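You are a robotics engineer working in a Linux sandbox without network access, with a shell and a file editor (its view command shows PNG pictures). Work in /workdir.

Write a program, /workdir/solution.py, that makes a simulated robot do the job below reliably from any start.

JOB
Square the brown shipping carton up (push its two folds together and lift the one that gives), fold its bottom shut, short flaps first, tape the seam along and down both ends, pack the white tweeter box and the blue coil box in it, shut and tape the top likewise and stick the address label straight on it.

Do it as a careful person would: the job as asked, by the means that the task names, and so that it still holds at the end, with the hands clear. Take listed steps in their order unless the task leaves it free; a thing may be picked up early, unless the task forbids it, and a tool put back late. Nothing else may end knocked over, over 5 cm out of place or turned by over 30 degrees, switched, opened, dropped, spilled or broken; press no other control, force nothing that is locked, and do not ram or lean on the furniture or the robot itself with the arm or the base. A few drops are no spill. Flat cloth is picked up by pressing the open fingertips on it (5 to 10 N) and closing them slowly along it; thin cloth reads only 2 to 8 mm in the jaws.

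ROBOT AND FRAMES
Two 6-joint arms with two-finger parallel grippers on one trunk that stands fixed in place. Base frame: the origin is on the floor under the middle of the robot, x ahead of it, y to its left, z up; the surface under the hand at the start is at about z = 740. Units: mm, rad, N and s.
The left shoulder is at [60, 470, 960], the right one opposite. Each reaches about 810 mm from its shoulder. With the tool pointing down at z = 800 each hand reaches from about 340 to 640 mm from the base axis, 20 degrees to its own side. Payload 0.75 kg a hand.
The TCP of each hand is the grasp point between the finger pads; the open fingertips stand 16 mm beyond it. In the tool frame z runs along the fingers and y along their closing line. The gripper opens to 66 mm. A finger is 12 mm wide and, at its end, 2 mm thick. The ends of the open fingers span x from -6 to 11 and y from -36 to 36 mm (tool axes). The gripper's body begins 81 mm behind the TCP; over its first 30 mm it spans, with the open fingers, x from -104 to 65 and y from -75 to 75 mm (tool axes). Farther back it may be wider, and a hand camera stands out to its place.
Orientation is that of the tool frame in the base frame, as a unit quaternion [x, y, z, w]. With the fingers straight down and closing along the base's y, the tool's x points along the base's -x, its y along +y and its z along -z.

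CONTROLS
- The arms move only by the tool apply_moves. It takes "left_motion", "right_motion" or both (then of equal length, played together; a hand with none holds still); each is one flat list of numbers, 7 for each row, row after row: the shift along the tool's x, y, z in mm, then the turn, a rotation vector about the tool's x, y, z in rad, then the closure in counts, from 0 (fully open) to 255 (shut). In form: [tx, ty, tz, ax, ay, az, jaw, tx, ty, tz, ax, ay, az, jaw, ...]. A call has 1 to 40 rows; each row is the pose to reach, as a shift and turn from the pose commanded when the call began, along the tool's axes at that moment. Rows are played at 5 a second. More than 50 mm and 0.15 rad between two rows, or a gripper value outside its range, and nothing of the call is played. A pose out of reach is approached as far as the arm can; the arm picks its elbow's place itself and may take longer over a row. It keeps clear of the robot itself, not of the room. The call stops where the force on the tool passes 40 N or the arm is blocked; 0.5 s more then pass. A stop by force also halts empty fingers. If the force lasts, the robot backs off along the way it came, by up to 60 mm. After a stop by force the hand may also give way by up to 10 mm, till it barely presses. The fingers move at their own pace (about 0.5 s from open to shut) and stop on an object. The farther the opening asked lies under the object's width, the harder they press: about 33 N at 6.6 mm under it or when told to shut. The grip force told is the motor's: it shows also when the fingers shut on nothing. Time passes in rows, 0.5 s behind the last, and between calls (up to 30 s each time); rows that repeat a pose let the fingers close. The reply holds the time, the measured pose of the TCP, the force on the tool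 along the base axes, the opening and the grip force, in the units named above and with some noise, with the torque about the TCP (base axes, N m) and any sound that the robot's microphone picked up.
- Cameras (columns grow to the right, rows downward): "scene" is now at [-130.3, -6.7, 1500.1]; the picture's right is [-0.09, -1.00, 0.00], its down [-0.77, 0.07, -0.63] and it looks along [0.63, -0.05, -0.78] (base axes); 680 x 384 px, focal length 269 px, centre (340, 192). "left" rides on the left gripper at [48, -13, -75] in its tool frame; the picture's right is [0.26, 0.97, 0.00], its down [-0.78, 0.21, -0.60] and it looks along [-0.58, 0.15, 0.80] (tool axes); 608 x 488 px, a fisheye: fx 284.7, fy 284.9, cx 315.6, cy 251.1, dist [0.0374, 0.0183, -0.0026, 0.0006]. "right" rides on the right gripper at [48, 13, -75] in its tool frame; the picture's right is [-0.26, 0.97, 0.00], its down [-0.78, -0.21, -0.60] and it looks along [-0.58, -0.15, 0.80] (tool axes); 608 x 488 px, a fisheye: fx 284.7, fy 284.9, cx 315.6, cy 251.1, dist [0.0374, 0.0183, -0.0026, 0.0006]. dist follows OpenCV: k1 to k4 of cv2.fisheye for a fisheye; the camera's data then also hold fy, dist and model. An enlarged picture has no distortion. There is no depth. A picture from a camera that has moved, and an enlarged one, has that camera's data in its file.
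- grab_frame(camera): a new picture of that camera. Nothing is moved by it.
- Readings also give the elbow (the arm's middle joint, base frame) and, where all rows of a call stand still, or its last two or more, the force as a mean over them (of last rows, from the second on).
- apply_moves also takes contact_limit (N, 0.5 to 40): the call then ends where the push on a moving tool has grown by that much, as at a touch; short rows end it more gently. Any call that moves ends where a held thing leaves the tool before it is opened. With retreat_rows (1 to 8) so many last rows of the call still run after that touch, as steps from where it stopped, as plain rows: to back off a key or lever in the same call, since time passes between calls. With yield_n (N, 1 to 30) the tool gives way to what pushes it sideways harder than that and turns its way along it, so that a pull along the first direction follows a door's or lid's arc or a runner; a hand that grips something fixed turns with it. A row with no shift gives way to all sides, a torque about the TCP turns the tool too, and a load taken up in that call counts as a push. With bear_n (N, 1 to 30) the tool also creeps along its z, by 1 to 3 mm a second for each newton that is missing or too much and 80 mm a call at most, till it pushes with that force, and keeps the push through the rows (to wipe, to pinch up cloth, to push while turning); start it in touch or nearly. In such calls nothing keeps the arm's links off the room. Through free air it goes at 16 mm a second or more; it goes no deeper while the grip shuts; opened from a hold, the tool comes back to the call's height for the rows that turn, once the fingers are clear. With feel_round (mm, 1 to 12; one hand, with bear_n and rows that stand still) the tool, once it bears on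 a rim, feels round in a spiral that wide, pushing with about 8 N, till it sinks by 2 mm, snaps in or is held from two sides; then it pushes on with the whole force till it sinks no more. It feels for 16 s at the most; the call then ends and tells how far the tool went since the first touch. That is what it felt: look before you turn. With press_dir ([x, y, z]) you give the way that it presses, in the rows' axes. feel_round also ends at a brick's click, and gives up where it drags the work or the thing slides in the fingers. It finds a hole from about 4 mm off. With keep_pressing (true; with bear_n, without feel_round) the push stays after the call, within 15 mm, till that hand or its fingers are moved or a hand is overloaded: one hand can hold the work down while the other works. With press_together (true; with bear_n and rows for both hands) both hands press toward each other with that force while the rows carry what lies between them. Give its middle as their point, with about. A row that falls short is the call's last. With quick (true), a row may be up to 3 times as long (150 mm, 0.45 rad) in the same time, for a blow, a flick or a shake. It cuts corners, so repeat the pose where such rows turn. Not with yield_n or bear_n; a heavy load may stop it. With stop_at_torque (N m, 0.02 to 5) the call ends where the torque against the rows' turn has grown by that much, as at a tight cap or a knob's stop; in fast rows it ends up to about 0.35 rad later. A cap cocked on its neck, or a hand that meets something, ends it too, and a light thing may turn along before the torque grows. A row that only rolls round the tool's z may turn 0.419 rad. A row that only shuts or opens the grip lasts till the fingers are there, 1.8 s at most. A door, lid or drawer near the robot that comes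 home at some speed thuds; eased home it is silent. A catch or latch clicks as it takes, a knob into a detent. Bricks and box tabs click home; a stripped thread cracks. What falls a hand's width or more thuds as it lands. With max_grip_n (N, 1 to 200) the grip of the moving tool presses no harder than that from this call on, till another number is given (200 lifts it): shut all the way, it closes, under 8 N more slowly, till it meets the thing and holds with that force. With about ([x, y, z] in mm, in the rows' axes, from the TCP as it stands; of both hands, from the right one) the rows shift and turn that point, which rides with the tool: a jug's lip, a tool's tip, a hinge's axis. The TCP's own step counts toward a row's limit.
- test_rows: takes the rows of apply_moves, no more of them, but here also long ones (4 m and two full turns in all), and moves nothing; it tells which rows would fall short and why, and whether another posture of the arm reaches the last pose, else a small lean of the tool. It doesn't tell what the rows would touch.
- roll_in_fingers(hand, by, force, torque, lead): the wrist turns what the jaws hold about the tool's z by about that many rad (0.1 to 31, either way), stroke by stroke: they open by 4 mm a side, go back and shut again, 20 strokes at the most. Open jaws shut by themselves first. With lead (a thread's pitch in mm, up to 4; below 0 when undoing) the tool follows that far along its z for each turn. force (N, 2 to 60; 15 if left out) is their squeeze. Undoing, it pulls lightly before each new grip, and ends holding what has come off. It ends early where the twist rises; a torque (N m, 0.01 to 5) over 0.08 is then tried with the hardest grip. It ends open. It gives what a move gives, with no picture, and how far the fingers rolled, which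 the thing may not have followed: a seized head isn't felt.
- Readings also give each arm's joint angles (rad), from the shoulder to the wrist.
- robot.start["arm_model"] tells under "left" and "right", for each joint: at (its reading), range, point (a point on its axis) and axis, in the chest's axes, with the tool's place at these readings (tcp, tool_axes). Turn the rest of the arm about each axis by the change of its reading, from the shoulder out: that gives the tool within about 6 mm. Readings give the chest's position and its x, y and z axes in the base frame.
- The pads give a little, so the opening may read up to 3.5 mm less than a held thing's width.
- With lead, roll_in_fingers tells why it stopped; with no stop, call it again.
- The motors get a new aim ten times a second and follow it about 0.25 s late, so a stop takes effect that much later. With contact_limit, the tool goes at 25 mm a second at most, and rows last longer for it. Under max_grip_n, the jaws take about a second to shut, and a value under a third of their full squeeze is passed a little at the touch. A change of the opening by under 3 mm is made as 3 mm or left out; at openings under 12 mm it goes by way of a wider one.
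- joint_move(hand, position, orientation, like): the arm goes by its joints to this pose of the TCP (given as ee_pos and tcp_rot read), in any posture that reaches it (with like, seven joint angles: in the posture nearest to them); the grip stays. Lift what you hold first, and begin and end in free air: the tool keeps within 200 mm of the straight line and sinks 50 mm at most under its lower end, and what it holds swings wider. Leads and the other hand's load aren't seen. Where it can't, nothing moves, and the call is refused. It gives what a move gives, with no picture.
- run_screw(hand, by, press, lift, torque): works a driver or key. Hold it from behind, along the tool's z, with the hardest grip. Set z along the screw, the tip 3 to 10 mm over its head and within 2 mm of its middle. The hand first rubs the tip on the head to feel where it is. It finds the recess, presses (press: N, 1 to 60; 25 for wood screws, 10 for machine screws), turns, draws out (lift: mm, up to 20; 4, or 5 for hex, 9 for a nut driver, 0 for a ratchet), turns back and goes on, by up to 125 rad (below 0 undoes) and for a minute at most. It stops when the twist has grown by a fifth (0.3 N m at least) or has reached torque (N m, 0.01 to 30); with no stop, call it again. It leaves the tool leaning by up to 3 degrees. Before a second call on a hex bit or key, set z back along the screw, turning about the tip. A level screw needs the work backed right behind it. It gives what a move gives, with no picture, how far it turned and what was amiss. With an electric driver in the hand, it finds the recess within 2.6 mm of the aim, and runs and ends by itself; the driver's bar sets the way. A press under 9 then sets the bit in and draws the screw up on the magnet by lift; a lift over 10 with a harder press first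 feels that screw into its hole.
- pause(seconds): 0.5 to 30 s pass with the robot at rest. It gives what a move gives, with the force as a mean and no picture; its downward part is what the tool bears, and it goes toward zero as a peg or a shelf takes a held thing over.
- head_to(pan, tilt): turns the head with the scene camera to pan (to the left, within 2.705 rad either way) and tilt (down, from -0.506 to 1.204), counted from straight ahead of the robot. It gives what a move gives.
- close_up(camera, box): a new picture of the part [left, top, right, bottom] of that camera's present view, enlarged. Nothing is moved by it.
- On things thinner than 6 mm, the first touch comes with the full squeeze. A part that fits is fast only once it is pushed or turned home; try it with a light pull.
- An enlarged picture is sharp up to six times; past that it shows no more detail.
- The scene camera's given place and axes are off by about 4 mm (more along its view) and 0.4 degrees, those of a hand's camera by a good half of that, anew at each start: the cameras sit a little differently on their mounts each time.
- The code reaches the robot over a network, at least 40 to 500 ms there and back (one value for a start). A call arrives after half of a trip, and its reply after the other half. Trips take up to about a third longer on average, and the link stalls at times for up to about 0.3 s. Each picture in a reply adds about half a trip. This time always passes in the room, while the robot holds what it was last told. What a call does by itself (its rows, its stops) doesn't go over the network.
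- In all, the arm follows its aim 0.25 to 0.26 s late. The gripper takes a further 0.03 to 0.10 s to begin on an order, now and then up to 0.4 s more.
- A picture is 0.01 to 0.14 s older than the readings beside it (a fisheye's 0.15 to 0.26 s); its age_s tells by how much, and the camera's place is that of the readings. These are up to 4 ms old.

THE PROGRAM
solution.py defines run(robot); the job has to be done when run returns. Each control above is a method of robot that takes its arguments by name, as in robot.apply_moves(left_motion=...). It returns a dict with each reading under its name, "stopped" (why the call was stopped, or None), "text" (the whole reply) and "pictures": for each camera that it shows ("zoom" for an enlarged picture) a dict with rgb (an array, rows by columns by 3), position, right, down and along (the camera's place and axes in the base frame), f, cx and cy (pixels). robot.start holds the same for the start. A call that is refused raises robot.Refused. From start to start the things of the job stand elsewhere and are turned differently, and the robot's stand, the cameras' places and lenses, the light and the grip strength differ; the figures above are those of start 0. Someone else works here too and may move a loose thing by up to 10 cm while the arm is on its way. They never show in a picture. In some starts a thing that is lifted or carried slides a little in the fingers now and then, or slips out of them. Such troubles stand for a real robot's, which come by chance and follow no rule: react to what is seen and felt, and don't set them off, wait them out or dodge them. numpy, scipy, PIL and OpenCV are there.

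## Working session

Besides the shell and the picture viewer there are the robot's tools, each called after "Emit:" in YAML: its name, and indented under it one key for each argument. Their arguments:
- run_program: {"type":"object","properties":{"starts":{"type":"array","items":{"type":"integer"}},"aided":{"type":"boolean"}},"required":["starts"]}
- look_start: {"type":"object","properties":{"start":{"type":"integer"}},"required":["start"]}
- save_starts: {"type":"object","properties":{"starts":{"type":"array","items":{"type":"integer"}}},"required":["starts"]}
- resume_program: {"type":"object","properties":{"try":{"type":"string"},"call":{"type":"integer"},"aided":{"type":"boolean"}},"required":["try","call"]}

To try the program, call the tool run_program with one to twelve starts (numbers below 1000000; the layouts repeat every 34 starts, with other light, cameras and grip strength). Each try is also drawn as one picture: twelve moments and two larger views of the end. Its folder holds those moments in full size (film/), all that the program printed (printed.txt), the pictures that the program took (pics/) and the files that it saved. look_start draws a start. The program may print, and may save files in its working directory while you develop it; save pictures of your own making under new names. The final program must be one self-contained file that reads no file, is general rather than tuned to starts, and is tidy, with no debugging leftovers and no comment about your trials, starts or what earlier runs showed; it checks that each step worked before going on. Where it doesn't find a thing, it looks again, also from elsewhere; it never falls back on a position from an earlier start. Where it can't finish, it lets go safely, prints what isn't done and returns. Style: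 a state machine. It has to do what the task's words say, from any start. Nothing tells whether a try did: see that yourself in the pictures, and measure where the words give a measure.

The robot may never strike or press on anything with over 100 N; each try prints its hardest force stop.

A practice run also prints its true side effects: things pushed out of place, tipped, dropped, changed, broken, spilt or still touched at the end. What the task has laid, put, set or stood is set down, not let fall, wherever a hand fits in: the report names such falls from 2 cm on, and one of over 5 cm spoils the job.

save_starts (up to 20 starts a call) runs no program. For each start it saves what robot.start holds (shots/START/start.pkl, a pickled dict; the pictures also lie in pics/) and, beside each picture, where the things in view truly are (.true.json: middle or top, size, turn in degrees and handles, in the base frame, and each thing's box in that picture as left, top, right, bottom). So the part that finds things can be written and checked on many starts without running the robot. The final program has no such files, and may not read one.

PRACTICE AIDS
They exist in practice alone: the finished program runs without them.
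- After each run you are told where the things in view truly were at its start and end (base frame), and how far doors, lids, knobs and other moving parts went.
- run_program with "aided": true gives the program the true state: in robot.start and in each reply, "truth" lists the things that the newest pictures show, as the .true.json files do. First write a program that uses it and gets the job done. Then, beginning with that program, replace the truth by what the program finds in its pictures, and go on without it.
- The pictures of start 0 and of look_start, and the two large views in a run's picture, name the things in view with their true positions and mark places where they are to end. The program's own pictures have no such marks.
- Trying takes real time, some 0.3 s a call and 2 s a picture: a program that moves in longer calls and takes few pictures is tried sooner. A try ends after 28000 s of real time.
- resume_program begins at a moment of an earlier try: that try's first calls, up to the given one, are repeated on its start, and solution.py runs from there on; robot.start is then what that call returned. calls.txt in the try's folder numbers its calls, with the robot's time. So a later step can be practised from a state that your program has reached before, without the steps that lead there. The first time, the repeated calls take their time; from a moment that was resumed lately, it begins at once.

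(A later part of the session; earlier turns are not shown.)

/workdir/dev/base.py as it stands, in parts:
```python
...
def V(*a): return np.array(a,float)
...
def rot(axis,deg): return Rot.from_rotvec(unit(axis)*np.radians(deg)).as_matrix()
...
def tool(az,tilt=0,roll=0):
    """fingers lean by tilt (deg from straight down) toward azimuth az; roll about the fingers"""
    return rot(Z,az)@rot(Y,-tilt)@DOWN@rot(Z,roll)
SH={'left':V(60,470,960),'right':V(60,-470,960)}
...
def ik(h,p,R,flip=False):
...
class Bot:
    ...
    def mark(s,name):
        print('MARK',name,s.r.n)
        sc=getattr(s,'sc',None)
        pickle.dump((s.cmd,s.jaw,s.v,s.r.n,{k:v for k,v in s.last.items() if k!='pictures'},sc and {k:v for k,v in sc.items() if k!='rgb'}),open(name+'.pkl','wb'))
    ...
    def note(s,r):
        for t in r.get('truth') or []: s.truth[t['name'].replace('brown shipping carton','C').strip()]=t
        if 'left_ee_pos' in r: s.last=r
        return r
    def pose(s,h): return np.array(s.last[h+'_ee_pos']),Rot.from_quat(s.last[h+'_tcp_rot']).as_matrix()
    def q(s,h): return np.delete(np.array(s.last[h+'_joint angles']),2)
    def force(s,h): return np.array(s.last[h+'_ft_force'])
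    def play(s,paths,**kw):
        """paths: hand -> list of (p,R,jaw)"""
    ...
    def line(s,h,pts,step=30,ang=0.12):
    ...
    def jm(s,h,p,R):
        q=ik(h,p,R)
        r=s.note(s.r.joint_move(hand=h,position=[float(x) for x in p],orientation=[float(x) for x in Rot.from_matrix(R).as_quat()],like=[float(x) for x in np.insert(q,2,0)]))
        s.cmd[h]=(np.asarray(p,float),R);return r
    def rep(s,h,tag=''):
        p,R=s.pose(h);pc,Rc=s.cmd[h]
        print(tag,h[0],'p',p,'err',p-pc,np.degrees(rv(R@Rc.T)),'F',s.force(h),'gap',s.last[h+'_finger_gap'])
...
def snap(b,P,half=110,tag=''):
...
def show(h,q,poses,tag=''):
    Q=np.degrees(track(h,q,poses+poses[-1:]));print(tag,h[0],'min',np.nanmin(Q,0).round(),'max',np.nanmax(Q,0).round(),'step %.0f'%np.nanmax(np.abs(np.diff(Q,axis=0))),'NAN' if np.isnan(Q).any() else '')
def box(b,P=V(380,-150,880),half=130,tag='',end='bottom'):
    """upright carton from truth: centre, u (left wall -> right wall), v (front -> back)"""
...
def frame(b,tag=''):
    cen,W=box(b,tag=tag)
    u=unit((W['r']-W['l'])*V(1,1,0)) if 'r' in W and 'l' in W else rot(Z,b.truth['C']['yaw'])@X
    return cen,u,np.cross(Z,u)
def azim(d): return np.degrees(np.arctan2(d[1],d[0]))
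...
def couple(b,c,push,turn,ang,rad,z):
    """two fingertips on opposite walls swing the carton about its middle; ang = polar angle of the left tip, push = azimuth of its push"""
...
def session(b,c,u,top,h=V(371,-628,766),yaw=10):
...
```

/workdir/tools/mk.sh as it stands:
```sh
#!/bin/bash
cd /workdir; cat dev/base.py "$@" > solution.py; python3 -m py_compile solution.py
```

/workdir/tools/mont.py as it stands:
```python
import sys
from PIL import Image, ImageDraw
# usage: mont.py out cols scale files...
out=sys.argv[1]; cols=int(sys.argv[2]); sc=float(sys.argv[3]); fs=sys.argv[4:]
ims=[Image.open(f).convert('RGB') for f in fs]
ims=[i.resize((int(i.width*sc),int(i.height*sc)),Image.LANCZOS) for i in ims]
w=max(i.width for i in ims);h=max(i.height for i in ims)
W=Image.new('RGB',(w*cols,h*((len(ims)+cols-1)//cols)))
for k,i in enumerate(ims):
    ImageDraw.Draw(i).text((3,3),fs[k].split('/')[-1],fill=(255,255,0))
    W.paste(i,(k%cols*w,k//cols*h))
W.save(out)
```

Emit:
resume_program:
  try: "052_start27"
  call: 208
  aided: true

```text
start 27: the program ran to its end; ended at 779 s after 51 calls; force stops 0; side effects: none; picture: runs/056_start27/film.png
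truly, at the start (base frame, mm): brown shipping carton middle [383.0, -249.0, 742.0], turned -73.0 degrees; white tweeter box middle [339.0, 22.0, 769.0], turned 93.0 degrees; brown shipping carton inside top [340.0, -262.0, 818.0], turned -73.0 degrees; blue coil box middle [330.0, 111.0, 765.0], turned 97.0 degrees; address label middle [507.0, 14.0, 815.0], turned -123.0 degrees; orange parts tray middle [335.0, 66.0, 746.0], turned 95.0 degrees; label feeder middle [529.0, -1.0, 777.0], turned -123.0 degrees; brown shipping carton back wall middle [427.0, -392.0, 751.0], turned to 178.0 degrees (shut 90.0, open 0.0); brown shipping carton back top flap middle [512.0, -365.0, 751.0], turned to 0.0 degrees (shut 90.0, open 0.0); brown shipping carton back bottom flap middle [343.0, -418.0, 751.0], turned to 0.0 degrees (shut 90.0, open 0.0); brown shipping carton left top flap middle [453.0, -190.0, 748.0], turned to 0.0 degrees (shut 90.0, open 0.0); brown shipping carton left wall middle [372.0, -215.0, 748.0], turned to 2.0 degrees (shut 90.0, open 0.0); brown shipping carton front top flap middle [467.0, -222.0, 742.0], turned to 0.0 degrees (shut 90.0, open 0.0); brown shipping carton front bottom flap middle [298.0, -275.0, 742.0], turned to 0.0 degrees (shut 90.0, open 0.0); red tape gun middle [460.0, -595.0, 769.0], turned 10.0 degrees; brown shipping carton left bottom flap middle [291.0, -241.0, 748.0], turned to 0.0 degrees (shut 90.0, open 0.0)
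truly, at the end (base frame, mm): brown shipping carton middle [373.0, -199.0, 866.0], turned 83.0 degrees; white tweeter box middle [335.0, 41.0, 769.0], turned 77.0 degrees; brown shipping carton inside top [297.0, -190.0, 911.0], turned 83.0 degrees; blue coil box middle [330.0, 111.0, 765.0], turned 97.0 degrees; address label middle [507.0, 14.0, 815.0], turned -123.0 degrees; brown shipping carton right bottom flap middle [305.0, -113.0, 908.0], turned to 97.2 degrees (shut 90.0, open 0.0); brown shipping carton right wall middle [311.0, -76.0, 866.0], turned to 87.5 degrees (shut 90.0, open 0.0); brown shipping carton back bottom flap middle [260.0, -179.0, 917.0], turned to 90.3 degrees (shut 90.0, open 0.0); brown shipping carton front bottom flap middle [336.0, -194.0, 917.0], turned to 90.2 degrees (shut 90.0, open 0.0); brown shipping carton back wall middle [222.0, -175.0, 866.0], turned to 92.5 degrees (shut 90.0, open 0.0); brown shipping carton right top flap middle [311.0, -76.0, 782.0], turned to 0.0 degrees (shut 90.0, open 0.0); brown shipping carton left bottom flap middle [290.0, -260.0, 913.0], turned to 90.3 degrees (shut 90.0, open 0.0); red tape gun middle [474.0, -594.0, 769.0], turned 11.0 degrees; orange parts tray middle [335.0, 67.0, 746.0], turned 95.0 degrees; brown shipping carton back top flap middle [223.0, -175.0, 778.0], turned to 1.4 degrees (shut 90.0, open 0.0); brown shipping carton front top flap middle [374.0, -199.0, 778.0], turned to -0.6 degrees (shut 90.0, open 0.0)
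truly, parts that move: brown shipping carton back wall turns from 90 (shut) to 0 (open) degrees: 178 at the start, 92.5 to 178 on the way, 92.5 at the end; brown shipping carton back top flap turns from 90 (shut) to 0 (open) degrees: 0 at the start, -1.4 to 1.4 on the way, 1.4 at the end; brown shipping carton back bottom flap turns from 90 (shut) to 0 (open) degrees: 0 at the start, 0 to 90.4 on the way, 90.3 at the end; brown shipping carton left top flap turns from 90 (shut) to 0 (open) degrees: 0 at the start, 0 to 0 on the way, -0 at the end; brown shipping carton left wall turns from 90 (shut) to 0 (open) degrees: 2 at the start, 2 to 87.5 on the way, 87.5 at the end; brown shipping carton front top flap turns from 90 (shut) to 0 (open) degrees: 0 at the start, -1.3 to 1.3 on the way, -0.6 at the end; brown shipping carton front bottom flap turns from 90 (shut) to 0 (open) degrees: 0 at the start, 0 to 90.3 on the way, 90.2 at the end; brown shipping carton left bottom flap turns from 90 (shut) to 0 (open) degrees: 0 at the start, 0 to 91 on the way, 90.3 at the end
BOX  [ 356.5 -210.5  866. ] yaw -105.0 tilt 90 th [87.4] bb=90 fb=90 lb=91 rb=97 
BOX  [ 343. -205.  866.] yaw 166.0 tilt 90 th [87.4] bb=90 fb=90 lb=91 rb=97 
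BOX  [ 296.5 -189.5  866. ] yaw 82.0 tilt 90 th [87.4] bb=90 fb=90 lb=91 rb=97 
MARK turned 223
BOX  [ 298. -194.  866.] yaw 82.0 tilt 90 th [87.4] bb=90 fb=90 lb=90 rb=97 
(-20, 30, 22) rol [-23.   1.  30.] ln 22 sd 1 in [  9. -34. 259.] [90, 90] [298.0, -197.0, 911.0] 
(112, -3, 22) rol [93.  8. 12.] ln 26 sd 1 in [  7. -30. 259.] [90, 90] [298.0, -197.0, 911.0] 
(112, 0, 72) rol [127.   4. -23.] ln 67 sd -0 in [ 22. -78. 250.] [90, 90] [298.0, -197.0, 911.0] 
(112, -45, 72) rol [127.   5. -67.] ln 66 sd 1 in [ 23. -79. 249.] [90, 90] [298.0, -197.0, 911.0] 
BOX  [ 297.5 -187.   866. ] yaw 83.0 tilt 90 th [87.5] bb=90 fb=90 lb=90 rb=97 
MARK bottom 258
SNAP  bb=90 fb=90 lb=90 rb=97 rw=88 th=88 C ([373, -199, 866], 83, 90) I [297, -190, 911]
```

```bash
cd /workdir
cd runs/056_start27/pics; python3 /workdir/tools/mont.py /workdir/scratch/m.png 2 0.8 $(ls *zoom.png | tail -3 | sed -n '1p;3p')
```

```text
(no output)
```

View /workdir/scratch/m.png

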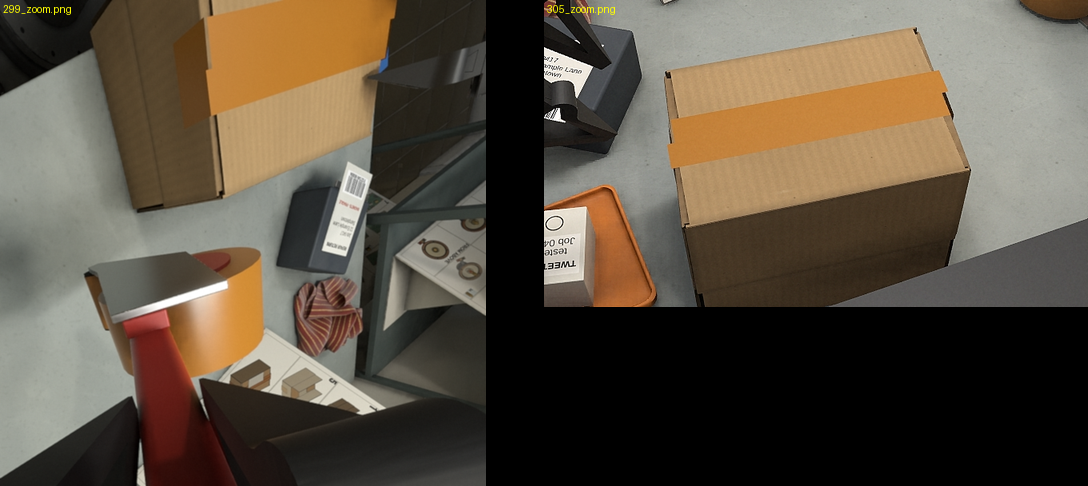

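```bash
cd /workdir; cat > scratch/t.py <<'E'
exec(open('dev/base.py').read())
def flip(c,yaw,sg,h):
    u=rot(Z,yaw)@X;az=yaw if h=='left' else yaw+180;s=-1 if h=='left' else 1
    def P(z,t,a):
        Rr=rot(u,a*sg)@tool(az,t,180);return (V(*c,z)+u*s*105-Rr[:,2]*16,Rr,0)
    out=[P(866+k*9,50+k*4,0) for k in range(11)]+[P(956,90,a) for a in range(6,181,6)]
    for k in range(1,11):
        Rr=tool(az,90-3.5*k,0);out.append((V(*c,956-16.3*k)+u*s*105-Rr[:,2]*16,Rr,0))
    return out
for c,yaw in (((350,-210),-97),((380,-230),-85)):
  for h in SH:
    for sg in (1,-1):
        p=flip(c,yaw,sg,h);q=ik(h,*p[0][:2]);show(h,q,p,(c,sg,np.degrees(q).round().tolist()))
E
python3 scratch/t.py
```

```text
((350, -210), 1, [52.0, 44.0, 71.0, 57.0, 40.0, 97.0]) l min [  48.   42.   71.   57.   37. -135.] max [ 52.  53.  84. 117.  59.  97.] step 8 
((350, -210), -1, [52.0, 44.0, 71.0, 57.0, 40.0, 97.0]) l min [48. 42. 71. 57. 37. 45.] max [ 52.  53.  84. 117.  59. 254.] step 8 
((350, -210), 1, [-2.0, 6.0, 140.0, 68.0, 55.0, 43.0]) r min [ -13.    6.  140.   68.   55. -162.] max [ -2.  25. 141.  84.  92.  43.] step 6 
((350, -210), -1, [-2.0, 6.0, 140.0, 68.0, 55.0, 43.0]) r min [-13.   6. 140.  68.  55.  23.] max [ -2.  25. 141.  84.  92. 203.] step 6 
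((380, -230), 1, [55.0, 44.0, 71.0, 52.0, 29.0, 112.0]) l min [  52.   40.   71.   52.   24. -146.] max [ 55.  52.  87. 134.  49. 112.] step 12 
((380, -230), -1, [55.0, 44.0, 71.0, 52.0, 29.0, 112.0]) l min [52. 40. 71. 52. 24. 34.] max [ 55.  52.  87. 134.  49. 256.] step 12 
((380, -230), 1, [-5.0, 17.0, 121.0, 55.0, 67.0, 45.0]) r min [ -13.   17.  119.   55.   64. -150.] max [ -5.  32. 121.  75. 100.  45.] step 6 
((380, -230), -1, [-5.0, 17.0, 121.0, 55.0, 67.0, 45.0]) r min [-13.  17. 119.  55.  64.  33.] max [ -5.  32. 121.  75. 100. 213.] step 6 
```

```bash
cd /workdir; cat > dev/e36.py <<'E'
def run(robot):
    b=Bot(robot,'056_start27/bottom');L,R='left','right'
    c,u,v=frame(b);u=-u;yaw=azim(u);c=V(*c[:2],0);c2=V(365,-225,0);y2=-93
    def P(h,c,yaw,z,t,a,d):
        u=rot(Z,yaw)@X;az=yaw if h==L else yaw+180;s=-1 if h==L else 1
        Rr=rot(u,a)@tool(az,t,180) if a<180 else tool(az,t,0)
        return (c+Z*z+u*s*d-Rr[:,2]*16,Rr,0)
    def both(seq,step=12): b.play({h:b.line(h,[P(h,*s) for s in seq],step=step,ang=0.1) for h in (L,R)});b.rep(L);b.rep(R);box(b)
    for h in (L,R): b.jm(h,*P(h,c,yaw,1010,50,0,140)[:2])
    both([(c,yaw,870,50,0,135)],20);both([(c,yaw,870,50,0,102)],6)
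    both([(c,yaw,900,55,0,102),(c2,y2,965,90,0,102)])
    both([(c2,y2,965,90,a,102) for a in (45,90)]);both([(c2,y2,965,90,a,102) for a in (135,179.9)])
    both([(c2,y2,850,65,180,102),(c2,y2,812,58,180,102)]);both([(c2,y2,795,55,180,102)],5)
    both([(c2,y2,795,55,180,135),(c2,y2,950,50,180,170)]);b.mark('flipped');snap(b,c2+Z*830,90)
E
tools/mk.sh dev/e36.py
```

```text
(no output)
```

Emit:
resume_program:
  try: "056_start27"
  call: 258
  aided: true

```text
start 27: the program ran to its end; ended at 811 s after 20 calls; force stops 4, the hardest at 40 N; side effects: ship carton front bottom is still touched; picture: runs/057_start27/film.png
truly, at the start (base frame, mm): brown shipping carton middle [383.0, -249.0, 742.0], turned -73.0 degrees; white tweeter box middle [339.0, 22.0, 769.0], turned 93.0 degrees; brown shipping carton inside top [340.0, -262.0, 818.0], turned -73.0 degrees; blue coil box middle [330.0, 111.0, 765.0], turned 97.0 degrees; address label middle [507.0, 14.0, 815.0], turned -123.0 degrees; orange parts tray middle [335.0, 66.0, 746.0], turned 95.0 degrees; label feeder middle [529.0, -1.0, 777.0], turned -123.0 degrees; brown shipping carton back wall middle [427.0, -392.0, 751.0], turned to 178.0 degrees (shut 90.0, open 0.0); brown shipping carton back top flap middle [512.0, -365.0, 751.0], turned to 0.0 degrees (shut 90.0, open 0.0); brown shipping carton back bottom flap middle [343.0, -418.0, 751.0], turned to 0.0 degrees (shut 90.0, open 0.0); brown shipping carton left top flap middle [453.0, -190.0, 748.0], turned to 0.0 degrees (shut 90.0, open 0.0); brown shipping carton left wall middle [372.0, -215.0, 748.0], turned to 2.0 degrees (shut 90.0, open 0.0); brown shipping carton front top flap middle [467.0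, -222.0, 742.0], turned to 0.0 degrees (shut 90.0, open 0.0); brown shipping carton front bottom flap middle [298.0, -275.0, 742.0], turned to 0.0 degrees (shut 90.0, open 0.0); red tape gun middle [460.0, -595.0, 769.0], turned 10.0 degrees; brown shipping carton left bottom flap middle [291.0, -241.0, 748.0], turned to 0.0 degrees (shut 90.0, open 0.0)
truly, at the end (base frame, mm): brown shipping carton middle [394.0, -213.0, 866.0], turned 91.0 degrees; white tweeter box middle [335.0, 41.0, 769.0], turned 77.0 degrees; brown shipping carton inside top [317.0, -214.0, 911.0], turned 91.0 degrees; blue coil box middle [330.0, 111.0, 765.0], turned 97.0 degrees; address label middle [507.0, 14.0, 815.0], turned -123.0 degrees; brown shipping carton right bottom flap middle [315.0, -137.0, 909.0], turned to 97.0 degrees (shut 90.0, open 0.0); brown shipping carton left wall middle [318.0, -323.0, 866.0], turned to 87.6 degrees (shut 90.0, open 0.0); brown shipping carton right wall middle [316.0, -99.0, 866.0], turned to 87.6 degrees (shut 90.0, open 0.0); brown shipping carton left top flap middle [318.0, -323.0, 782.0], turned to -0.0 degrees (shut 90.0, open 0.0); brown shipping carton front bottom flap middle [356.0, -214.0, 917.0], turned to 90.4 degrees (shut 90.0, open 0.0); brown shipping carton left bottom flap middle [319.0, -285.0, 912.0], turned to 91.8 degrees (shut 90.0, open 0.0); brown shipping carton back bottom flap middle [278.0, -209.0, 917.0], turned to 90.3 degrees (shut 90.0, open 0.0); brown shipping carton right top flap middle [316.0, -99.0, 782.0], turned to 0.0 degrees (shut 90.0, open 0.0); brown shipping carton back wall middle [240.0, -209.0, 866.0], turned to 92.4 degrees (shut 90.0, open 0.0); brown shipping carton front top flap middle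 [393.0, -213.0, 778.0], turned to 1.4 degrees (shut 90.0, open 0.0); brown shipping carton back top flap middle [241.0, -209.0, 778.0], turned to 0.4 degrees (shut 90.0, open 0.0)
truly, parts that move: brown shipping carton back wall turns from 90 (shut) to 0 (open) degrees: 178 at the start, 92.4 to 178 on the way, 92.4 at the end; brown shipping carton back top flap turns from 90 (shut) to 0 (open) degrees: 0 at the start, -3.9 to 1.7 on the way, 0.4 at the end; brown shipping carton back bottom flap turns from 90 (shut) to 0 (open) degrees: 0 at the start, 0 to 90.4 on the way, 90.3 at the end; brown shipping carton left top flap turns from 90 (shut) to 0 (open) degrees: 0 at the start, 0 to 0 on the way, -0 at the end; brown shipping carton left wall turns from 90 (shut) to 0 (open) degrees: 2 at the start, 2 to 87.6 on the way, 87.6 at the end; brown shipping carton front top flap turns from 90 (shut) to 0 (open) degrees: 0 at the start, -1.3 to 3.2 on the way, 1.4 at the end; brown shipping carton front bottom flap turns from 90 (shut) to 0 (open) degrees: 0 at the start, 0 to 90.4 on the way, 90.4 at the end; brown shipping carton left bottom flap turns from 90 (shut) to 0 (open) degrees: 0 at the start, 0 to 91.8 on the way, 91.8 at the end
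.5] [ 0.2 -0.1 -0.2] F [ 3.2 -2.1  5.1] gap 66.0
 r p [ 300.5 -332.4  881.7] err [ 0.1 -1.2  1.4] [-0.1 -0.4  0.2] F [ 4.3 -2.1  6.6] gap 66.0
BOX  [ 305.5 -184.   866. ] yaw 88.0 tilt 90 th [87.6] bb=90 bt=2 fb=90 lb=90 rb=97 
STOP stopped in row 6 (left hand): the force on the tool passed its limit at 40 N (the readings
 l p [320.2 -48.7 857.5] err [0. 0. 0.] [0. 0. 0.] F [ 1.6 -1.5 -0.7] gap 66.0
 r p [ 304.1 -312.4  874.4] err [0. 0. 0.] [0. 0. 0.] F [-1.4  0.4 -1.3] gap 66.0
BOX  [ 308.  -181.5  866. ] yaw 90.0 tilt 90 th [87.6] bb=90 fb=90 lb=90 rb=97 
 l p [ 367.2 -106.2  970.8] err [-4.   1.   5.8] [-0.   0.3  0.1] F [-11.4  13.3   5. ] gap 66.0
 r p [ 356.2 -342.2  966.3] err [-2.6  0.6  1.3] [0.2 0.4 0.4] F [-11.2   4.4   4.9] gap 66.0
BOX  [ 304.5 -205.5  866. ] yaw 91.0 tilt 90 th [87.6] bb=90 fb=90 lb=90 rb=97 
 l p [ 368.5 -107.1  971.6] err [-2.7  0.1  6.6] [-0.5  0.3  0. ] F [-9.7 10.4  5.7] gap 66.0
 r p [ 357.7 -342.4  966.3] err [-1.1  0.4  1.3] [0.3 0.4 0.2] F [-3.6  0.9  1.3] gap 66.0
BOX  [ 311.5 -206.5  866. ] yaw 91.0 tilt 90 th [87.6] bb=90 fb=90 ft=2 lb=90 rb=97 
 l p [ 369.1 -107.4  970.5] err [-2.1 -0.2  5.5] [-0.3  0.3 -0. ] F [-7.   7.2  4.1] gap 66.0
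 r p [ 358.2 -342.6  966.6] err [-0.6  0.2  1.6] [0.5 0.5 0.1] F [-3.2  1.4  3.1] gap 66.0
BOX  [ 315.5 -207.   866. ] yaw 90.0 tilt 90 th [87.6] bb=90 fb=90 ft=2 lb=90 rb=97 
STOP stopped in row 14 (left hand): the force on the tool passed its limit at 40 N (the reading
 l p [ 379.4 -125.1  939. ] err [0. 0. 0.] [0. 0. 0.] F [ 6.  -9.5  1.2] gap 66.0
 r p [ 360.5 -341.9  842.7] err [0. 0. 0.] [0. 0. 0.] F [ 3.5 -0.1 -9. ] gap 66.0
BOX  [ 317. -211.  866.] yaw 91.0 tilt 90 th [87.6] bb=90 fb=90 lb=90 rb=97 
STOP stopped in row 21 (left hand): the force on the tool passed its limit at 40 N (the reading
 l p [ 381.2 -126.8  939.1] err [0. 0. 0.] [0. 0. 0.] F [ 6.4 -6.3  0.6] gap 66.0
 r p [ 362.7 -341.9  810.8] err [0. 0. 0.] [0. 0. 0.] F [-3.7  0.4  0.1] gap 66.0
BOX  [ 317. -211.  866.] yaw 91.0 tilt 90 th [87.6] bb=90 fb=90 lb=90 rb=97 
STOP stopped in row 10 (left hand): the force on the tool passed its limit at 40 N (the reading
 l p [ 381.  -114.9  937.9] err [0. 0. 0.] [0. 0. 0.] F [ 1.2 -1.5  0.8] gap 66.0
 r p [ 354.2 -382.9  850.3] err [0. 0. 0.] [0. 0. 0.] F [-3.6 -1.5  6.4] gap 66.0
BOX  [ 317. -211.  866.] yaw 91.0 tilt 90 th [87.6] bb=90 fb=90 lb=92 rb=97 
MARK flipped 277
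SNAP  bb=90 fb=90 lb=92 lw=88 rb=97 rw=88 th=88 C ([394, -213, 866], 91, 90) I [317, -214, 911]
```

```bash
cd /workdir; head -8 runs/057_start27/printed.txt; tail -22 runs/057_start27/calls.txt | cut -c1-200; cd runs/057_start27/pics; python3 /workdir/tools/mont.py /workdir/scratch/m.png 2 0.9 $(ls *zoom.png | sed -n '2p;3p')
```

```text
BOX  [ 305.5 -184.   866. ] yaw 88.0 tilt 90 th [87.6] bb=90 bt=2 fb=90 lb=90 rb=97 
 l p [311.2 -36.6 878.8] err [ 0.6  0.2 -1.5] [ 0.2 -0.1 -0.2] F [ 3.2 -2.1  5.1] gap 66.0
 r p [ 300.5 -332.4  881.7] err [ 0.1 -1.2  1.4] [-0.1 -0.4  0.2] F [ 4.3 -2.1  6.6] gap 66.0
BOX  [ 305.5 -184.   866. ] yaw 88.0 tilt 90 th [87.6] bb=90 bt=2 fb=90 lb=90 rb=97 
STOP stopped in row 6 (left hand): the force on the tool passed its limit at 40 N (the readings
 l p [320.2 -48.7 857.5] err [0. 0. 0.] [0. 0. 0.] F [ 1.6 -1.5 -0.7] gap 66.0
 r p [ 304.1 -312.4  874.4] err [0. 0. 0.] [0. 0. 0.] F [-1.4  0.4 -1.3] gap 66.0
BOX  [ 308.  -181.5  866. ] yaw 90.0 tilt 90 th [87.6] bb=90 fb=90 lb=90 rb=97 
257 778.2 s apply_moves
258 778.4 s close_up
259 778.6 s close_up
260 779.9 s joint_move
261 782.1 s joint_move
262 784.5 s apply_moves
263 784.6 s close_up
264 786.8 s apply_moves
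265 787.0 s close_up
266 790.4 s apply_moves
267 790.7 s close_up
268 794.6 s apply_moves
269 794.9 s close_up
270 798.8 s apply_moves
271 799.0 s close_up
272 802.3 s apply_moves
273 802.5 s close_up
274 807.4 s apply_moves
275 807.5 s close_up
276 810.1 s apply_moves
277 810.2 s close_up
278 810.4 s close_up
```

View /workdir/scratch/m.png

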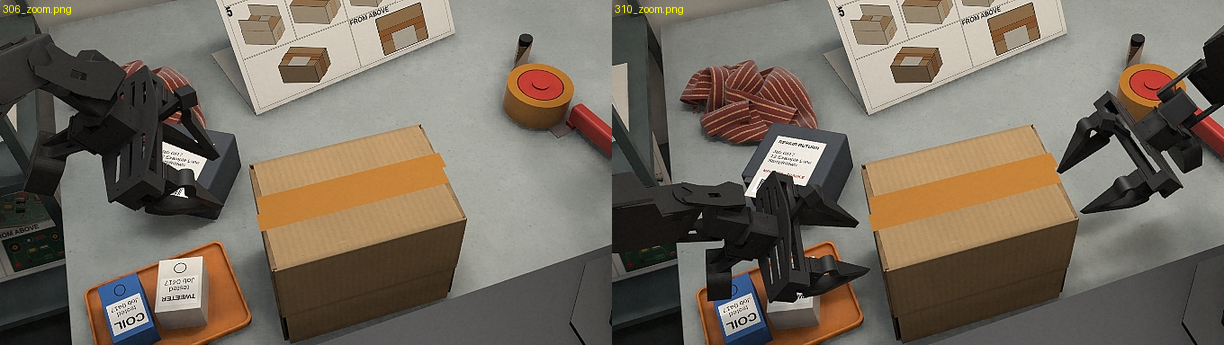

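```bash
cd /workdir; cat > dev/e36.py <<'E'
def run(robot):
    b=Bot(robot,'056_start27/bottom');L,R='left','right'
    c,u,v=frame(b);u=-u;yaw=azim(u);c=V(*c[:2],0);c2=V(365,-225,0);y2=-93
    def P(h,c,yaw,z,t,a,d):
        u=rot(Z,yaw)@X;az=yaw if h==L else yaw+180;s=-1 if h==L else 1
        Rr=rot(u,a)@tool(az,t,180) if a<180 else tool(az,t,0)
        return (c+Z*z+u*s*d-Rr[:,2]*16,Rr,0)
    def both(seq,step=12):
        r=b.play({h:b.line(h,[P(h,*s) for s in seq],step=step,ang=0.1) for h in (L,R)})
        print(seq[-1][2:],*[(b.pose(h)[0]-b.cmd[h][0],b.force(h).round()) for h in (L,R)])
        if r['stopped']: print(r['stopped']);snap(b,c+Z*860,80);raise SystemExit
    for h in (L,R): b.jm(h,*P(h,c,yaw,1010,60,0,140)[:2])
    both([(c,yaw,875,60,0,130)],20);print(np.degrees(b.q(L)),np.degrees(b.q(R)))
    for d in range(120,100,-2):
        both([(c,yaw,875,60,0,d)],6)
        lag=(b.cmd[L][0]-b.pose(L)[0])@u-(b.cmd[R][0]-b.pose(R)[0])@u
        if lag>7: break
    both([(c,yaw,905,65,0,d)]);box(b);both([(c2,y2,965,90,0,d)]);box(b)
    both([(c2,y2,965,90,a,d) for a in (45,90)]);box(b);both([(c2,y2,965,90,a,d) for a in (135,179.9)]);box(b)
    both([(c2,y2,850,65,180,d),(c2,y2,815,60,180,d)]);both([(c2,y2,798,60,180,d)],5);box(b)
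    both([(c2,y2,798,60,180,135),(c2,y2,950,50,180,170)]);box(b);b.mark('flipped');snap(b,c2+Z*830,90)
E
tools/mk.sh dev/e36.py
```

```text
(no output)
```

Emit:
resume_program:
  try: "056_start27"
  call: 258
  aided: true

```text
start 27: the program ran to its end; ended at 803 s after 17 calls; force stops 1, the hardest at 47 N; side effects: ship carton back bottom is still touched; ship carton front bottom is still touched; picture: runs/058_start27/film.png
truly, at the start (base frame, mm): brown shipping carton middle [383.0, -249.0, 742.0], turned -73.0 degrees; white tweeter box middle [339.0, 22.0, 769.0], turned 93.0 degrees; brown shipping carton inside top [340.0, -262.0, 818.0], turned -73.0 degrees; blue coil box middle [330.0, 111.0, 765.0], turned 97.0 degrees; address label middle [507.0, 14.0, 815.0], turned -123.0 degrees; orange parts tray middle [335.0, 66.0, 746.0], turned 95.0 degrees; label feeder middle [529.0, -1.0, 777.0], turned -123.0 degrees; brown shipping carton back wall middle [427.0, -392.0, 751.0], turned to 178.0 degrees (shut 90.0, open 0.0); brown shipping carton back top flap middle [512.0, -365.0, 751.0], turned to 0.0 degrees (shut 90.0, open 0.0); brown shipping carton back bottom flap middle [343.0, -418.0, 751.0], turned to 0.0 degrees (shut 90.0, open 0.0); brown shipping carton left top flap middle [453.0, -190.0, 748.0], turned to 0.0 degrees (shut 90.0, open 0.0); brown shipping carton left wall middle [372.0, -215.0, 748.0], turned to 2.0 degrees (shut 90.0, open 0.0); brown shipping carton front top flap middle [467.0, -222.0, 742.0], turned to 0.0 degrees (shut 90.0, open 0.0); brown shipping carton front bottom flap middle [298.0, -275.0, 742.0], turned to 0.0 degrees (shut 90.0, open 0.0); red tape gun middle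 [460.0, -595.0, 769.0], turned 10.0 degrees; brown shipping carton left bottom flap middle [291.0, -241.0, 748.0], turned to 0.0 degrees (shut 90.0, open 0.0)
truly, at the end (base frame, mm): brown shipping carton middle [410.0, -219.0, 865.0], turned 83.0 degrees; white tweeter box middle [335.0, 41.0, 769.0], turned 77.0 degrees; brown shipping carton inside top [334.0, -210.0, 911.0], turned 83.0 degrees; blue coil box middle [330.0, 111.0, 765.0], turned 97.0 degrees; address label middle [507.0, 14.0, 815.0], turned -123.0 degrees; brown shipping carton right bottom flap middle [342.0, -133.0, 908.0], turned to 97.0 degrees (shut 90.0, open 0.0); brown shipping carton left wall middle [321.0, -318.0, 866.0], turned to 87.6 degrees (shut 90.0, open 0.0); brown shipping carton right wall middle [347.0, -96.0, 866.0], turned to 87.6 degrees (shut 90.0, open 0.0); brown shipping carton left top flap middle [320.0, -317.0, 781.0], turned to 1.3 degrees (shut 90.0, open 0.0); brown shipping carton left bottom flap middle [327.0, -280.0, 912.0], turned to 91.9 degrees (shut 90.0, open 0.0); brown shipping carton front bottom flap middle [373.0, -214.0, 916.0], turned to 90.2 degrees (shut 90.0, open 0.0); brown shipping carton back bottom flap middle [297.0, -199.0, 917.0], turned to 90.5 degrees (shut 90.0, open 0.0); brown shipping carton right top flap middle [346.0, -95.0, 781.0], turned to -1.4 degrees (shut 90.0, open 0.0); brown shipping carton front top flap middle [402.0, -218.0, 777.0], turned to 10.8 degrees (shut 90.0, open 0.0); brown shipping carton back wall middle [258.0, -195.0, 867.0], turned to 92.4 degrees (shut 90.0, open 0.0); brown shipping carton back top flap middle [257.0, -195.0, 779.0], turned to -0.4 degrees (shut 90.0, open 0.0)
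truly, parts that move: brown shipping carton back wall turns from 90 (shut) to 0 (open) degrees: 178 at the start, 92.4 to 178 on the way, 92.4 at the end; brown shipping carton back top flap turns from 90 (shut) to 0 (open) degrees: 0 at the start, -0.4 to 1.6 on the way, -0.4 at the end; brown shipping carton back bottom flap turns from 90 (shut) to 0 (open) degrees: 0 at the start, 0 to 90.5 on the way, 90.5 at the end; brown shipping carton left top flap turns from 90 (shut) to 0 (open) degrees: 0 at the start, 0 to 1.3 on the way, 1.3 at the end; brown shipping carton left wall turns from 90 (shut) to 0 (open) degrees: 2 at the start, 2 to 87.6 on the way, 87.6 at the end; brown shipping carton front top flap turns from 90 (shut) to 0 (open) degrees: 0 at the start, -0.6 to 17.2 on the way, 10.8 at the end; brown shipping carton front bottom flap turns from 90 (shut) to 0 (open) degrees: 0 at the start, 0 to 90.2 on the way, 90.2 at the end; brown shipping carton left bottom flap turns from 90 (shut) to 0 (open) degrees: 0 at the start, 0 to 91.9 on the way, 91.9 at the end
BOX  [ 305.5 -184.   866. ] yaw 88.0 tilt 90 th [87.6] bb=90 bt=2 fb=90 lb=90 rb=97 
(875, 60, 0, 130) (array([ 1.3,  0.8, -1.6]), array([ 2., -2.,  5.])) (array([ 0.6, -1. ,  1. ]), array([ 5., -3.,  6.]))
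[ 52.7  30.7 102.2  98.8  33.2  56.9] [ -7.6   7.4 144.8  70.2  66.1  30. ]
(875, 60, 0, 120) (array([-2.1,  3.9, -7.2]), array([-8., 14.,  4.])) (array([ 1.1, -1.2,  0.3]), array([ 2., -3.,  6.]))
(875, 60, 0, 118) (array([-1.6,  4.4, -8.3]), array([-7., 14.,  4.])) (array([ 1. , -0.8,  0. ]), array([ 4., -3.,  5.]))
(875, 60, 0, 116) (array([-1.1,  5.5, -8.8]), array([-8., 16.,  5.])) (array([ 1.5, -2.2, -0.6]), array([ 4., -6.,  4.]))
(905, 65, 0, 116) (array([  1.8,   4.4, -29.6]), array([ 10., -10.,  -8.])) (array([-1.5, -1.7, -8.6]), array([ 5., -3., -9.]))
BOX  [ 306.  -183.5  866. ] yaw 90.0 tilt 90 th [87.6] bb=90 fb=90 lb=90 rb=97 
(965, 90, 0, 116) (array([ -3.3,   1. , -10.7]), array([-12.,  13.,   5.])) (array([-4.8,  1.5, -3.6]), array([-10.,   5.,   4.]))
BOX  [ 308.  -199.5  866. ] yaw 88.0 tilt 90 th [87.6] bb=90 fb=90 lb=90 rb=97 
(965, 90, 90, 116) (array([-1.1, -0. , -2.1]), array([-5.,  6.,  7.])) (array([-2.4,  0.7, -2.8]), array([-7.,  2.,  3.]))
BOX  [ 338.5 -203.5  866. ] yaw 88.0 tilt 87 th [87.6] bb=90 fb=90 ft=17 lb=90 rb=97 
(965, 90, 179.9, 116) (array([-1.9, -0.3, -5.6]), array([-1.,  0.,  4.])) (array([-1.9,  0.5, -2.6]), array([-6.,  3.,  3.]))
BOX  [ 317.5 -202.   866. ] yaw 85.0 tilt 90 th [87.6] bb=90 fb=90 ft=5 lb=90 rb=97 
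STOP stopped in row 13 (left hand): the force on the tool passed its limit at 47 N (the reading
(815, 60, 180, 116) (array([0., 0., 0.]), array([  7., -10.,   1.])) (array([0., 0., 0.]), array([  2.,   1., -10.]))
stopped in row 13 (left hand): the force on the tool passed its limit at 47 N (the readings are from after the stop); the commanded pose is now the measured one
SNAP  bb=90 fb=90 ft=11 lb=92 lw=88 rb=97 rw=88 th=88 C ([410, -219, 865], 83, 89) I [334, -210, 911]
```

```bash
cd /workdir
cat > dev/e37.py <<'E'
def run(robot):
    b=Bot(robot);L,R='left','right';rng=np.random.default_rng(1);D=[]
    def rec(tag):
        for h in SH: D.append((h,tag,ik(h,*b.cmd[h]),b.q(h),b.force(h),np.array(b.last[h+'_moment']),b.pose(h)[0]))
    for k in range(8):
        base={L:(V(rng.uniform(280,400),rng.uniform(-100,100),rng.uniform(930,1030)),V(rng.uniform(-95,-60),rng.uniform(20,40),0)),
              R:(V(rng.uniform(300,480),rng.uniform(-600,-350),rng.uniform(900,1100)),V(rng.uniform(-30,60),rng.uniform(0,30),0))}
        b.play({h:b.line(h,[(base[h][0],tool(*base[h][1]))]) for h in SH});rec('far')
        b.note(b.r.pause(seconds=3));rec('pause')
        for j in range(12):
            s=rng.choice([5,15,35])
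            b.play({h:b.line(h,[(base[h][0]+rng.uniform(-s,s,3),tool(*(base[h][1]+rng.uniform(-s,s,3)*0.15)))],step=rng.choice([6,25])) for h in SH});rec('step')
    pickle.dump(D,open('D.pkl','wb'))
E
tools/mk.sh dev/e37.py
```

```text
(no output)
```

Emit:
run_program:
  starts: [27,22]
  aided: true

```text
start 27: the program ran to its end; ended at 193 s after 112 calls; force stops 0; side effects: none; picture: runs/059_start27/film.png
truly, at the start (base frame, mm): brown shipping carton middle [383.0, -249.0, 742.0], turned -73.0 degrees; white tweeter box middle [339.0, 22.0, 769.0], turned 93.0 degrees; brown shipping carton inside top [340.0, -262.0, 818.0], turned -73.0 degrees; blue coil box middle [330.0, 111.0, 765.0], turned 97.0 degrees; address label middle [507.0, 14.0, 815.0], turned -123.0 degrees; orange parts tray middle [335.0, 66.0, 746.0], turned 95.0 degrees; label feeder middle [529.0, -1.0, 777.0], turned -123.0 degrees; brown shipping carton back wall middle [427.0, -392.0, 751.0], turned to 178.0 degrees (shut 90.0, open 0.0); brown shipping carton back top flap middle [512.0, -365.0, 751.0], turned to 0.0 degrees (shut 90.0, open 0.0); brown shipping carton back bottom flap middle [343.0, -418.0, 751.0], turned to 0.0 degrees (shut 90.0, open 0.0); brown shipping carton left top flap middle [453.0, -190.0, 748.0], turned to 0.0 degrees (shut 90.0, open 0.0); brown shipping carton left wall middle [372.0, -215.0, 748.0], turned to 2.0 degrees (shut 90.0, open 0.0); brown shipping carton front top flap middle [467.0, -222.0, 742.0], turned to 0.0 degrees (shut 90.0, open 0.0); brown shipping carton front bottom flap middle [298.0, -275.0, 742.0], turned to 0.0 degrees (shut 90.0, open 0.0); red tape gun middle [460.0, -595.0,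 769.0], turned 10.0 degrees; brown shipping carton left bottom flap middle [291.0, -241.0, 748.0], turned to 0.0 degrees (shut 90.0, open 0.0)
truly, at the end (base frame, mm): brown shipping carton middle [383.0, -249.0, 742.0], turned -73.0 degrees; white tweeter box middle [339.0, 22.0, 769.0], turned 93.0 degrees; brown shipping carton inside top [340.0, -262.0, 818.0], turned -73.0 degrees; blue coil box middle [330.0, 111.0, 765.0], turned 97.0 degrees; address label middle [507.0, 14.0, 815.0], turned -123.0 degrees; orange parts tray middle [335.0, 66.0, 746.0], turned 95.0 degrees; brown shipping carton back bottom flap middle [343.0, -418.0, 751.0], turned to 0.0 degrees (shut 90.0, open 0.0); brown shipping carton back wall middle [427.0, -392.0, 751.0], turned to 178.0 degrees (shut 90.0, open 0.0); label feeder middle [529.0, -1.0, 777.0], turned -123.0 degrees; red tape gun middle [460.0, -595.0, 769.0], turned 10.0 degrees; brown shipping carton left wall middle [372.0, -215.0, 748.0], turned to 2.0 degrees (shut 90.0, open 0.0); brown shipping carton left bottom flap middle [291.0, -241.0, 748.0], turned to 0.0 degrees (shut 90.0, open 0.0); brown shipping carton left top flap middle [453.0, -190.0, 748.0], turned to 0.0 degrees (shut 90.0, open 0.0); brown shipping carton back top flap middle [512.0, -365.0, 751.0], turned to 0.0 degrees (shut 90.0, open 0.0); brown shipping carton front bottom flap middle [298.0, -275.0, 742.0], turned to 0.0 degrees (shut 90.0, open 0.0); brown shipping carton front top flap middle [467.0, -222.0, 742.0], turned to 0.0 degrees (shut 90.0, open 0.0)
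truly, parts that move: brown shipping carton back wall turns from 90 (shut) to 0 (open) degrees: 178 at the start, 178 to 178 on the way, 178 at the end; brown shipping carton back top flap turns from 90 (shut) to 0 (open) degrees: 0 at the start, 0 to 0 on the way, 0 at the end; brown shipping carton back bottom flap turns from 90 (shut) to 0 (open) degrees: 0 at the start, 0 to 0 on the way, 0 at the end; brown shipping carton left top flap turns from 90 (shut) to 0 (open) degrees: 0 at the start, 0 to 0 on the way, 0 at the end; brown shipping carton left wall turns from 90 (shut) to 0 (open) degrees: 2 at the start, 2 to 2 on the way, 2 at the end; brown shipping carton front top flap turns from 90 (shut) to 0 (open) degrees: 0 at the start, 0 to 0 on the way, 0 at the end; brown shipping carton front bottom flap turns from 90 (shut) to 0 (open) degrees: 0 at the start, 0 to 0 on the way, 0 at the end; brown shipping carton left bottom flap turns from 90 (shut) to 0 (open) degrees: 0 at the start, 0 to 0 on the way, 0 at the end

start 22: the program ran to its end; ended at 218 s after 112 calls; force stops 0; side effects: none; picture: runs/059_start22/film.png
truly, at the start (base frame, mm): brown shipping carton middle [430.0, -237.0, 742.0], turned -70.0 degrees; white tweeter box middle [385.0, 66.0, 769.0], turned -178.0 degrees; brown shipping carton inside top [388.0, -252.0, 818.0], turned -70.0 degrees; blue coil box middle [296.0, 59.0, 765.0], turned -174.0 degrees; address label middle [510.0, 32.0, 815.0], turned -93.0 degrees; orange parts tray middle [340.0, 62.0, 746.0], turned -176.0 degrees; brown shipping carton back wall middle [480.0, -378.0, 751.0], turned to 178.0 degrees (shut 90.0, open 0.0); brown shipping carton back bottom flap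 middle [396.0, -408.0, 751.0], turned to 0.0 degrees (shut 90.0, open 0.0); label feeder middle [536.0, 31.0, 777.0], turned -93.0 degrees; brown shipping carton back top flap middle [564.0, -348.0, 751.0], turned to 0.0 degrees (shut 90.0, open 0.0); brown shipping carton front bottom flap middle [346.0, -267.0, 742.0], turned to 0.0 degrees (shut 90.0, open 0.0); brown shipping carton left wall middle [418.0, -204.0, 748.0], turned to 2.0 degrees (shut 90.0, open 0.0); brown shipping carton left bottom flap middle [338.0, -232.0, 748.0], turned to 0.0 degrees (shut 90.0, open 0.0); brown shipping carton front top flap middle [513.0, -207.0, 742.0], turned to 0.0 degrees (shut 90.0, open 0.0); brown shipping carton left top flap middle [498.0, -175.0, 748.0], turned to 0.0 degrees (shut 90.0, open 0.0); carton leaflet middle [783.0, -283.0, 873.0], turned -87.0 degrees
truly, at the end (base frame, mm): brown shipping carton middle [430.0, -237.0, 742.0], turned -70.0 degrees; white tweeter box middle [385.0, 66.0, 769.0], turned -178.0 degrees; brown shipping carton inside top [388.0, -252.0, 818.0], turned -70.0 degrees; blue coil box middle [296.0, 59.0, 765.0], turned -174.0 degrees; address label middle [510.0, 32.0, 815.0], turned -93.0 degrees; orange parts tray middle [340.0, 62.0, 746.0], turned -176.0 degrees; brown shipping carton back bottom flap middle [396.0, -408.0, 751.0], turned to 0.0 degrees (shut 90.0, open 0.0); label feeder middle [536.0, 31.0, 777.0], turned -93.0 degrees; brown shipping carton back wall middle [480.0, -378.0, 751.0], turned to 178.0 degrees (shut 90.0, open 0.0); red tape gun middle [415.0, -660.0, 769.0], turned 3.0 degrees; brown shipping carton left wall middle [418.0, -204.0, 748.0], turned to 2.0 degrees (shut 90.0, open 0.0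); brown shipping carton left bottom flap middle [338.0, -232.0, 748.0], turned to 0.0 degrees (shut 90.0, open 0.0); brown shipping carton front bottom flap middle [346.0, -267.0, 742.0], turned to 0.0 degrees (shut 90.0, open 0.0); brown shipping carton left top flap middle [498.0, -175.0, 748.0], turned to 0.0 degrees (shut 90.0, open 0.0); brown shipping carton back top flap middle [564.0, -348.0, 751.0], turned to 0.0 degrees (shut 90.0, open 0.0); brown shipping carton front top flap middle [513.0, -207.0, 742.0], turned to 0.0 degrees (shut 90.0, open 0.0)
truly, parts that move: brown shipping carton back wall turns from 90 (shut) to 0 (open) degrees: 178 at the start, 178 to 178 on the way, 178 at the end; brown shipping carton back bottom flap turns from 90 (shut) to 0 (open) degrees: 0 at the start, 0 to 0 on the way, 0 at the end; brown shipping carton back top flap turns from 90 (shut) to 0 (open) degrees: 0 at the start, 0 to 0 on the way, 0 at the end; brown shipping carton front bottom flap turns from 90 (shut) to 0 (open) degrees: 0 at the start, 0 to 0 on the way, 0 at the end; brown shipping carton left wall turns from 90 (shut) to 0 (open) degrees: 2 at the start, 2 to 2 on the way, 2 at the end; brown shipping carton left bottom flap turns from 90 (shut) to 0 (open) degrees: 0 at the start, 0 to 0 on the way, 0 at the end; brown shipping carton front top flap turns from 90 (shut) to 0 (open) degrees: 0 at the start, 0 to 0 on the way, 0 at the end; brown shipping carton left top flap turns from 90 (shut) to 0 (open) degrees: 0 at the start, 0 to 0 on the way, 0 at the end
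```

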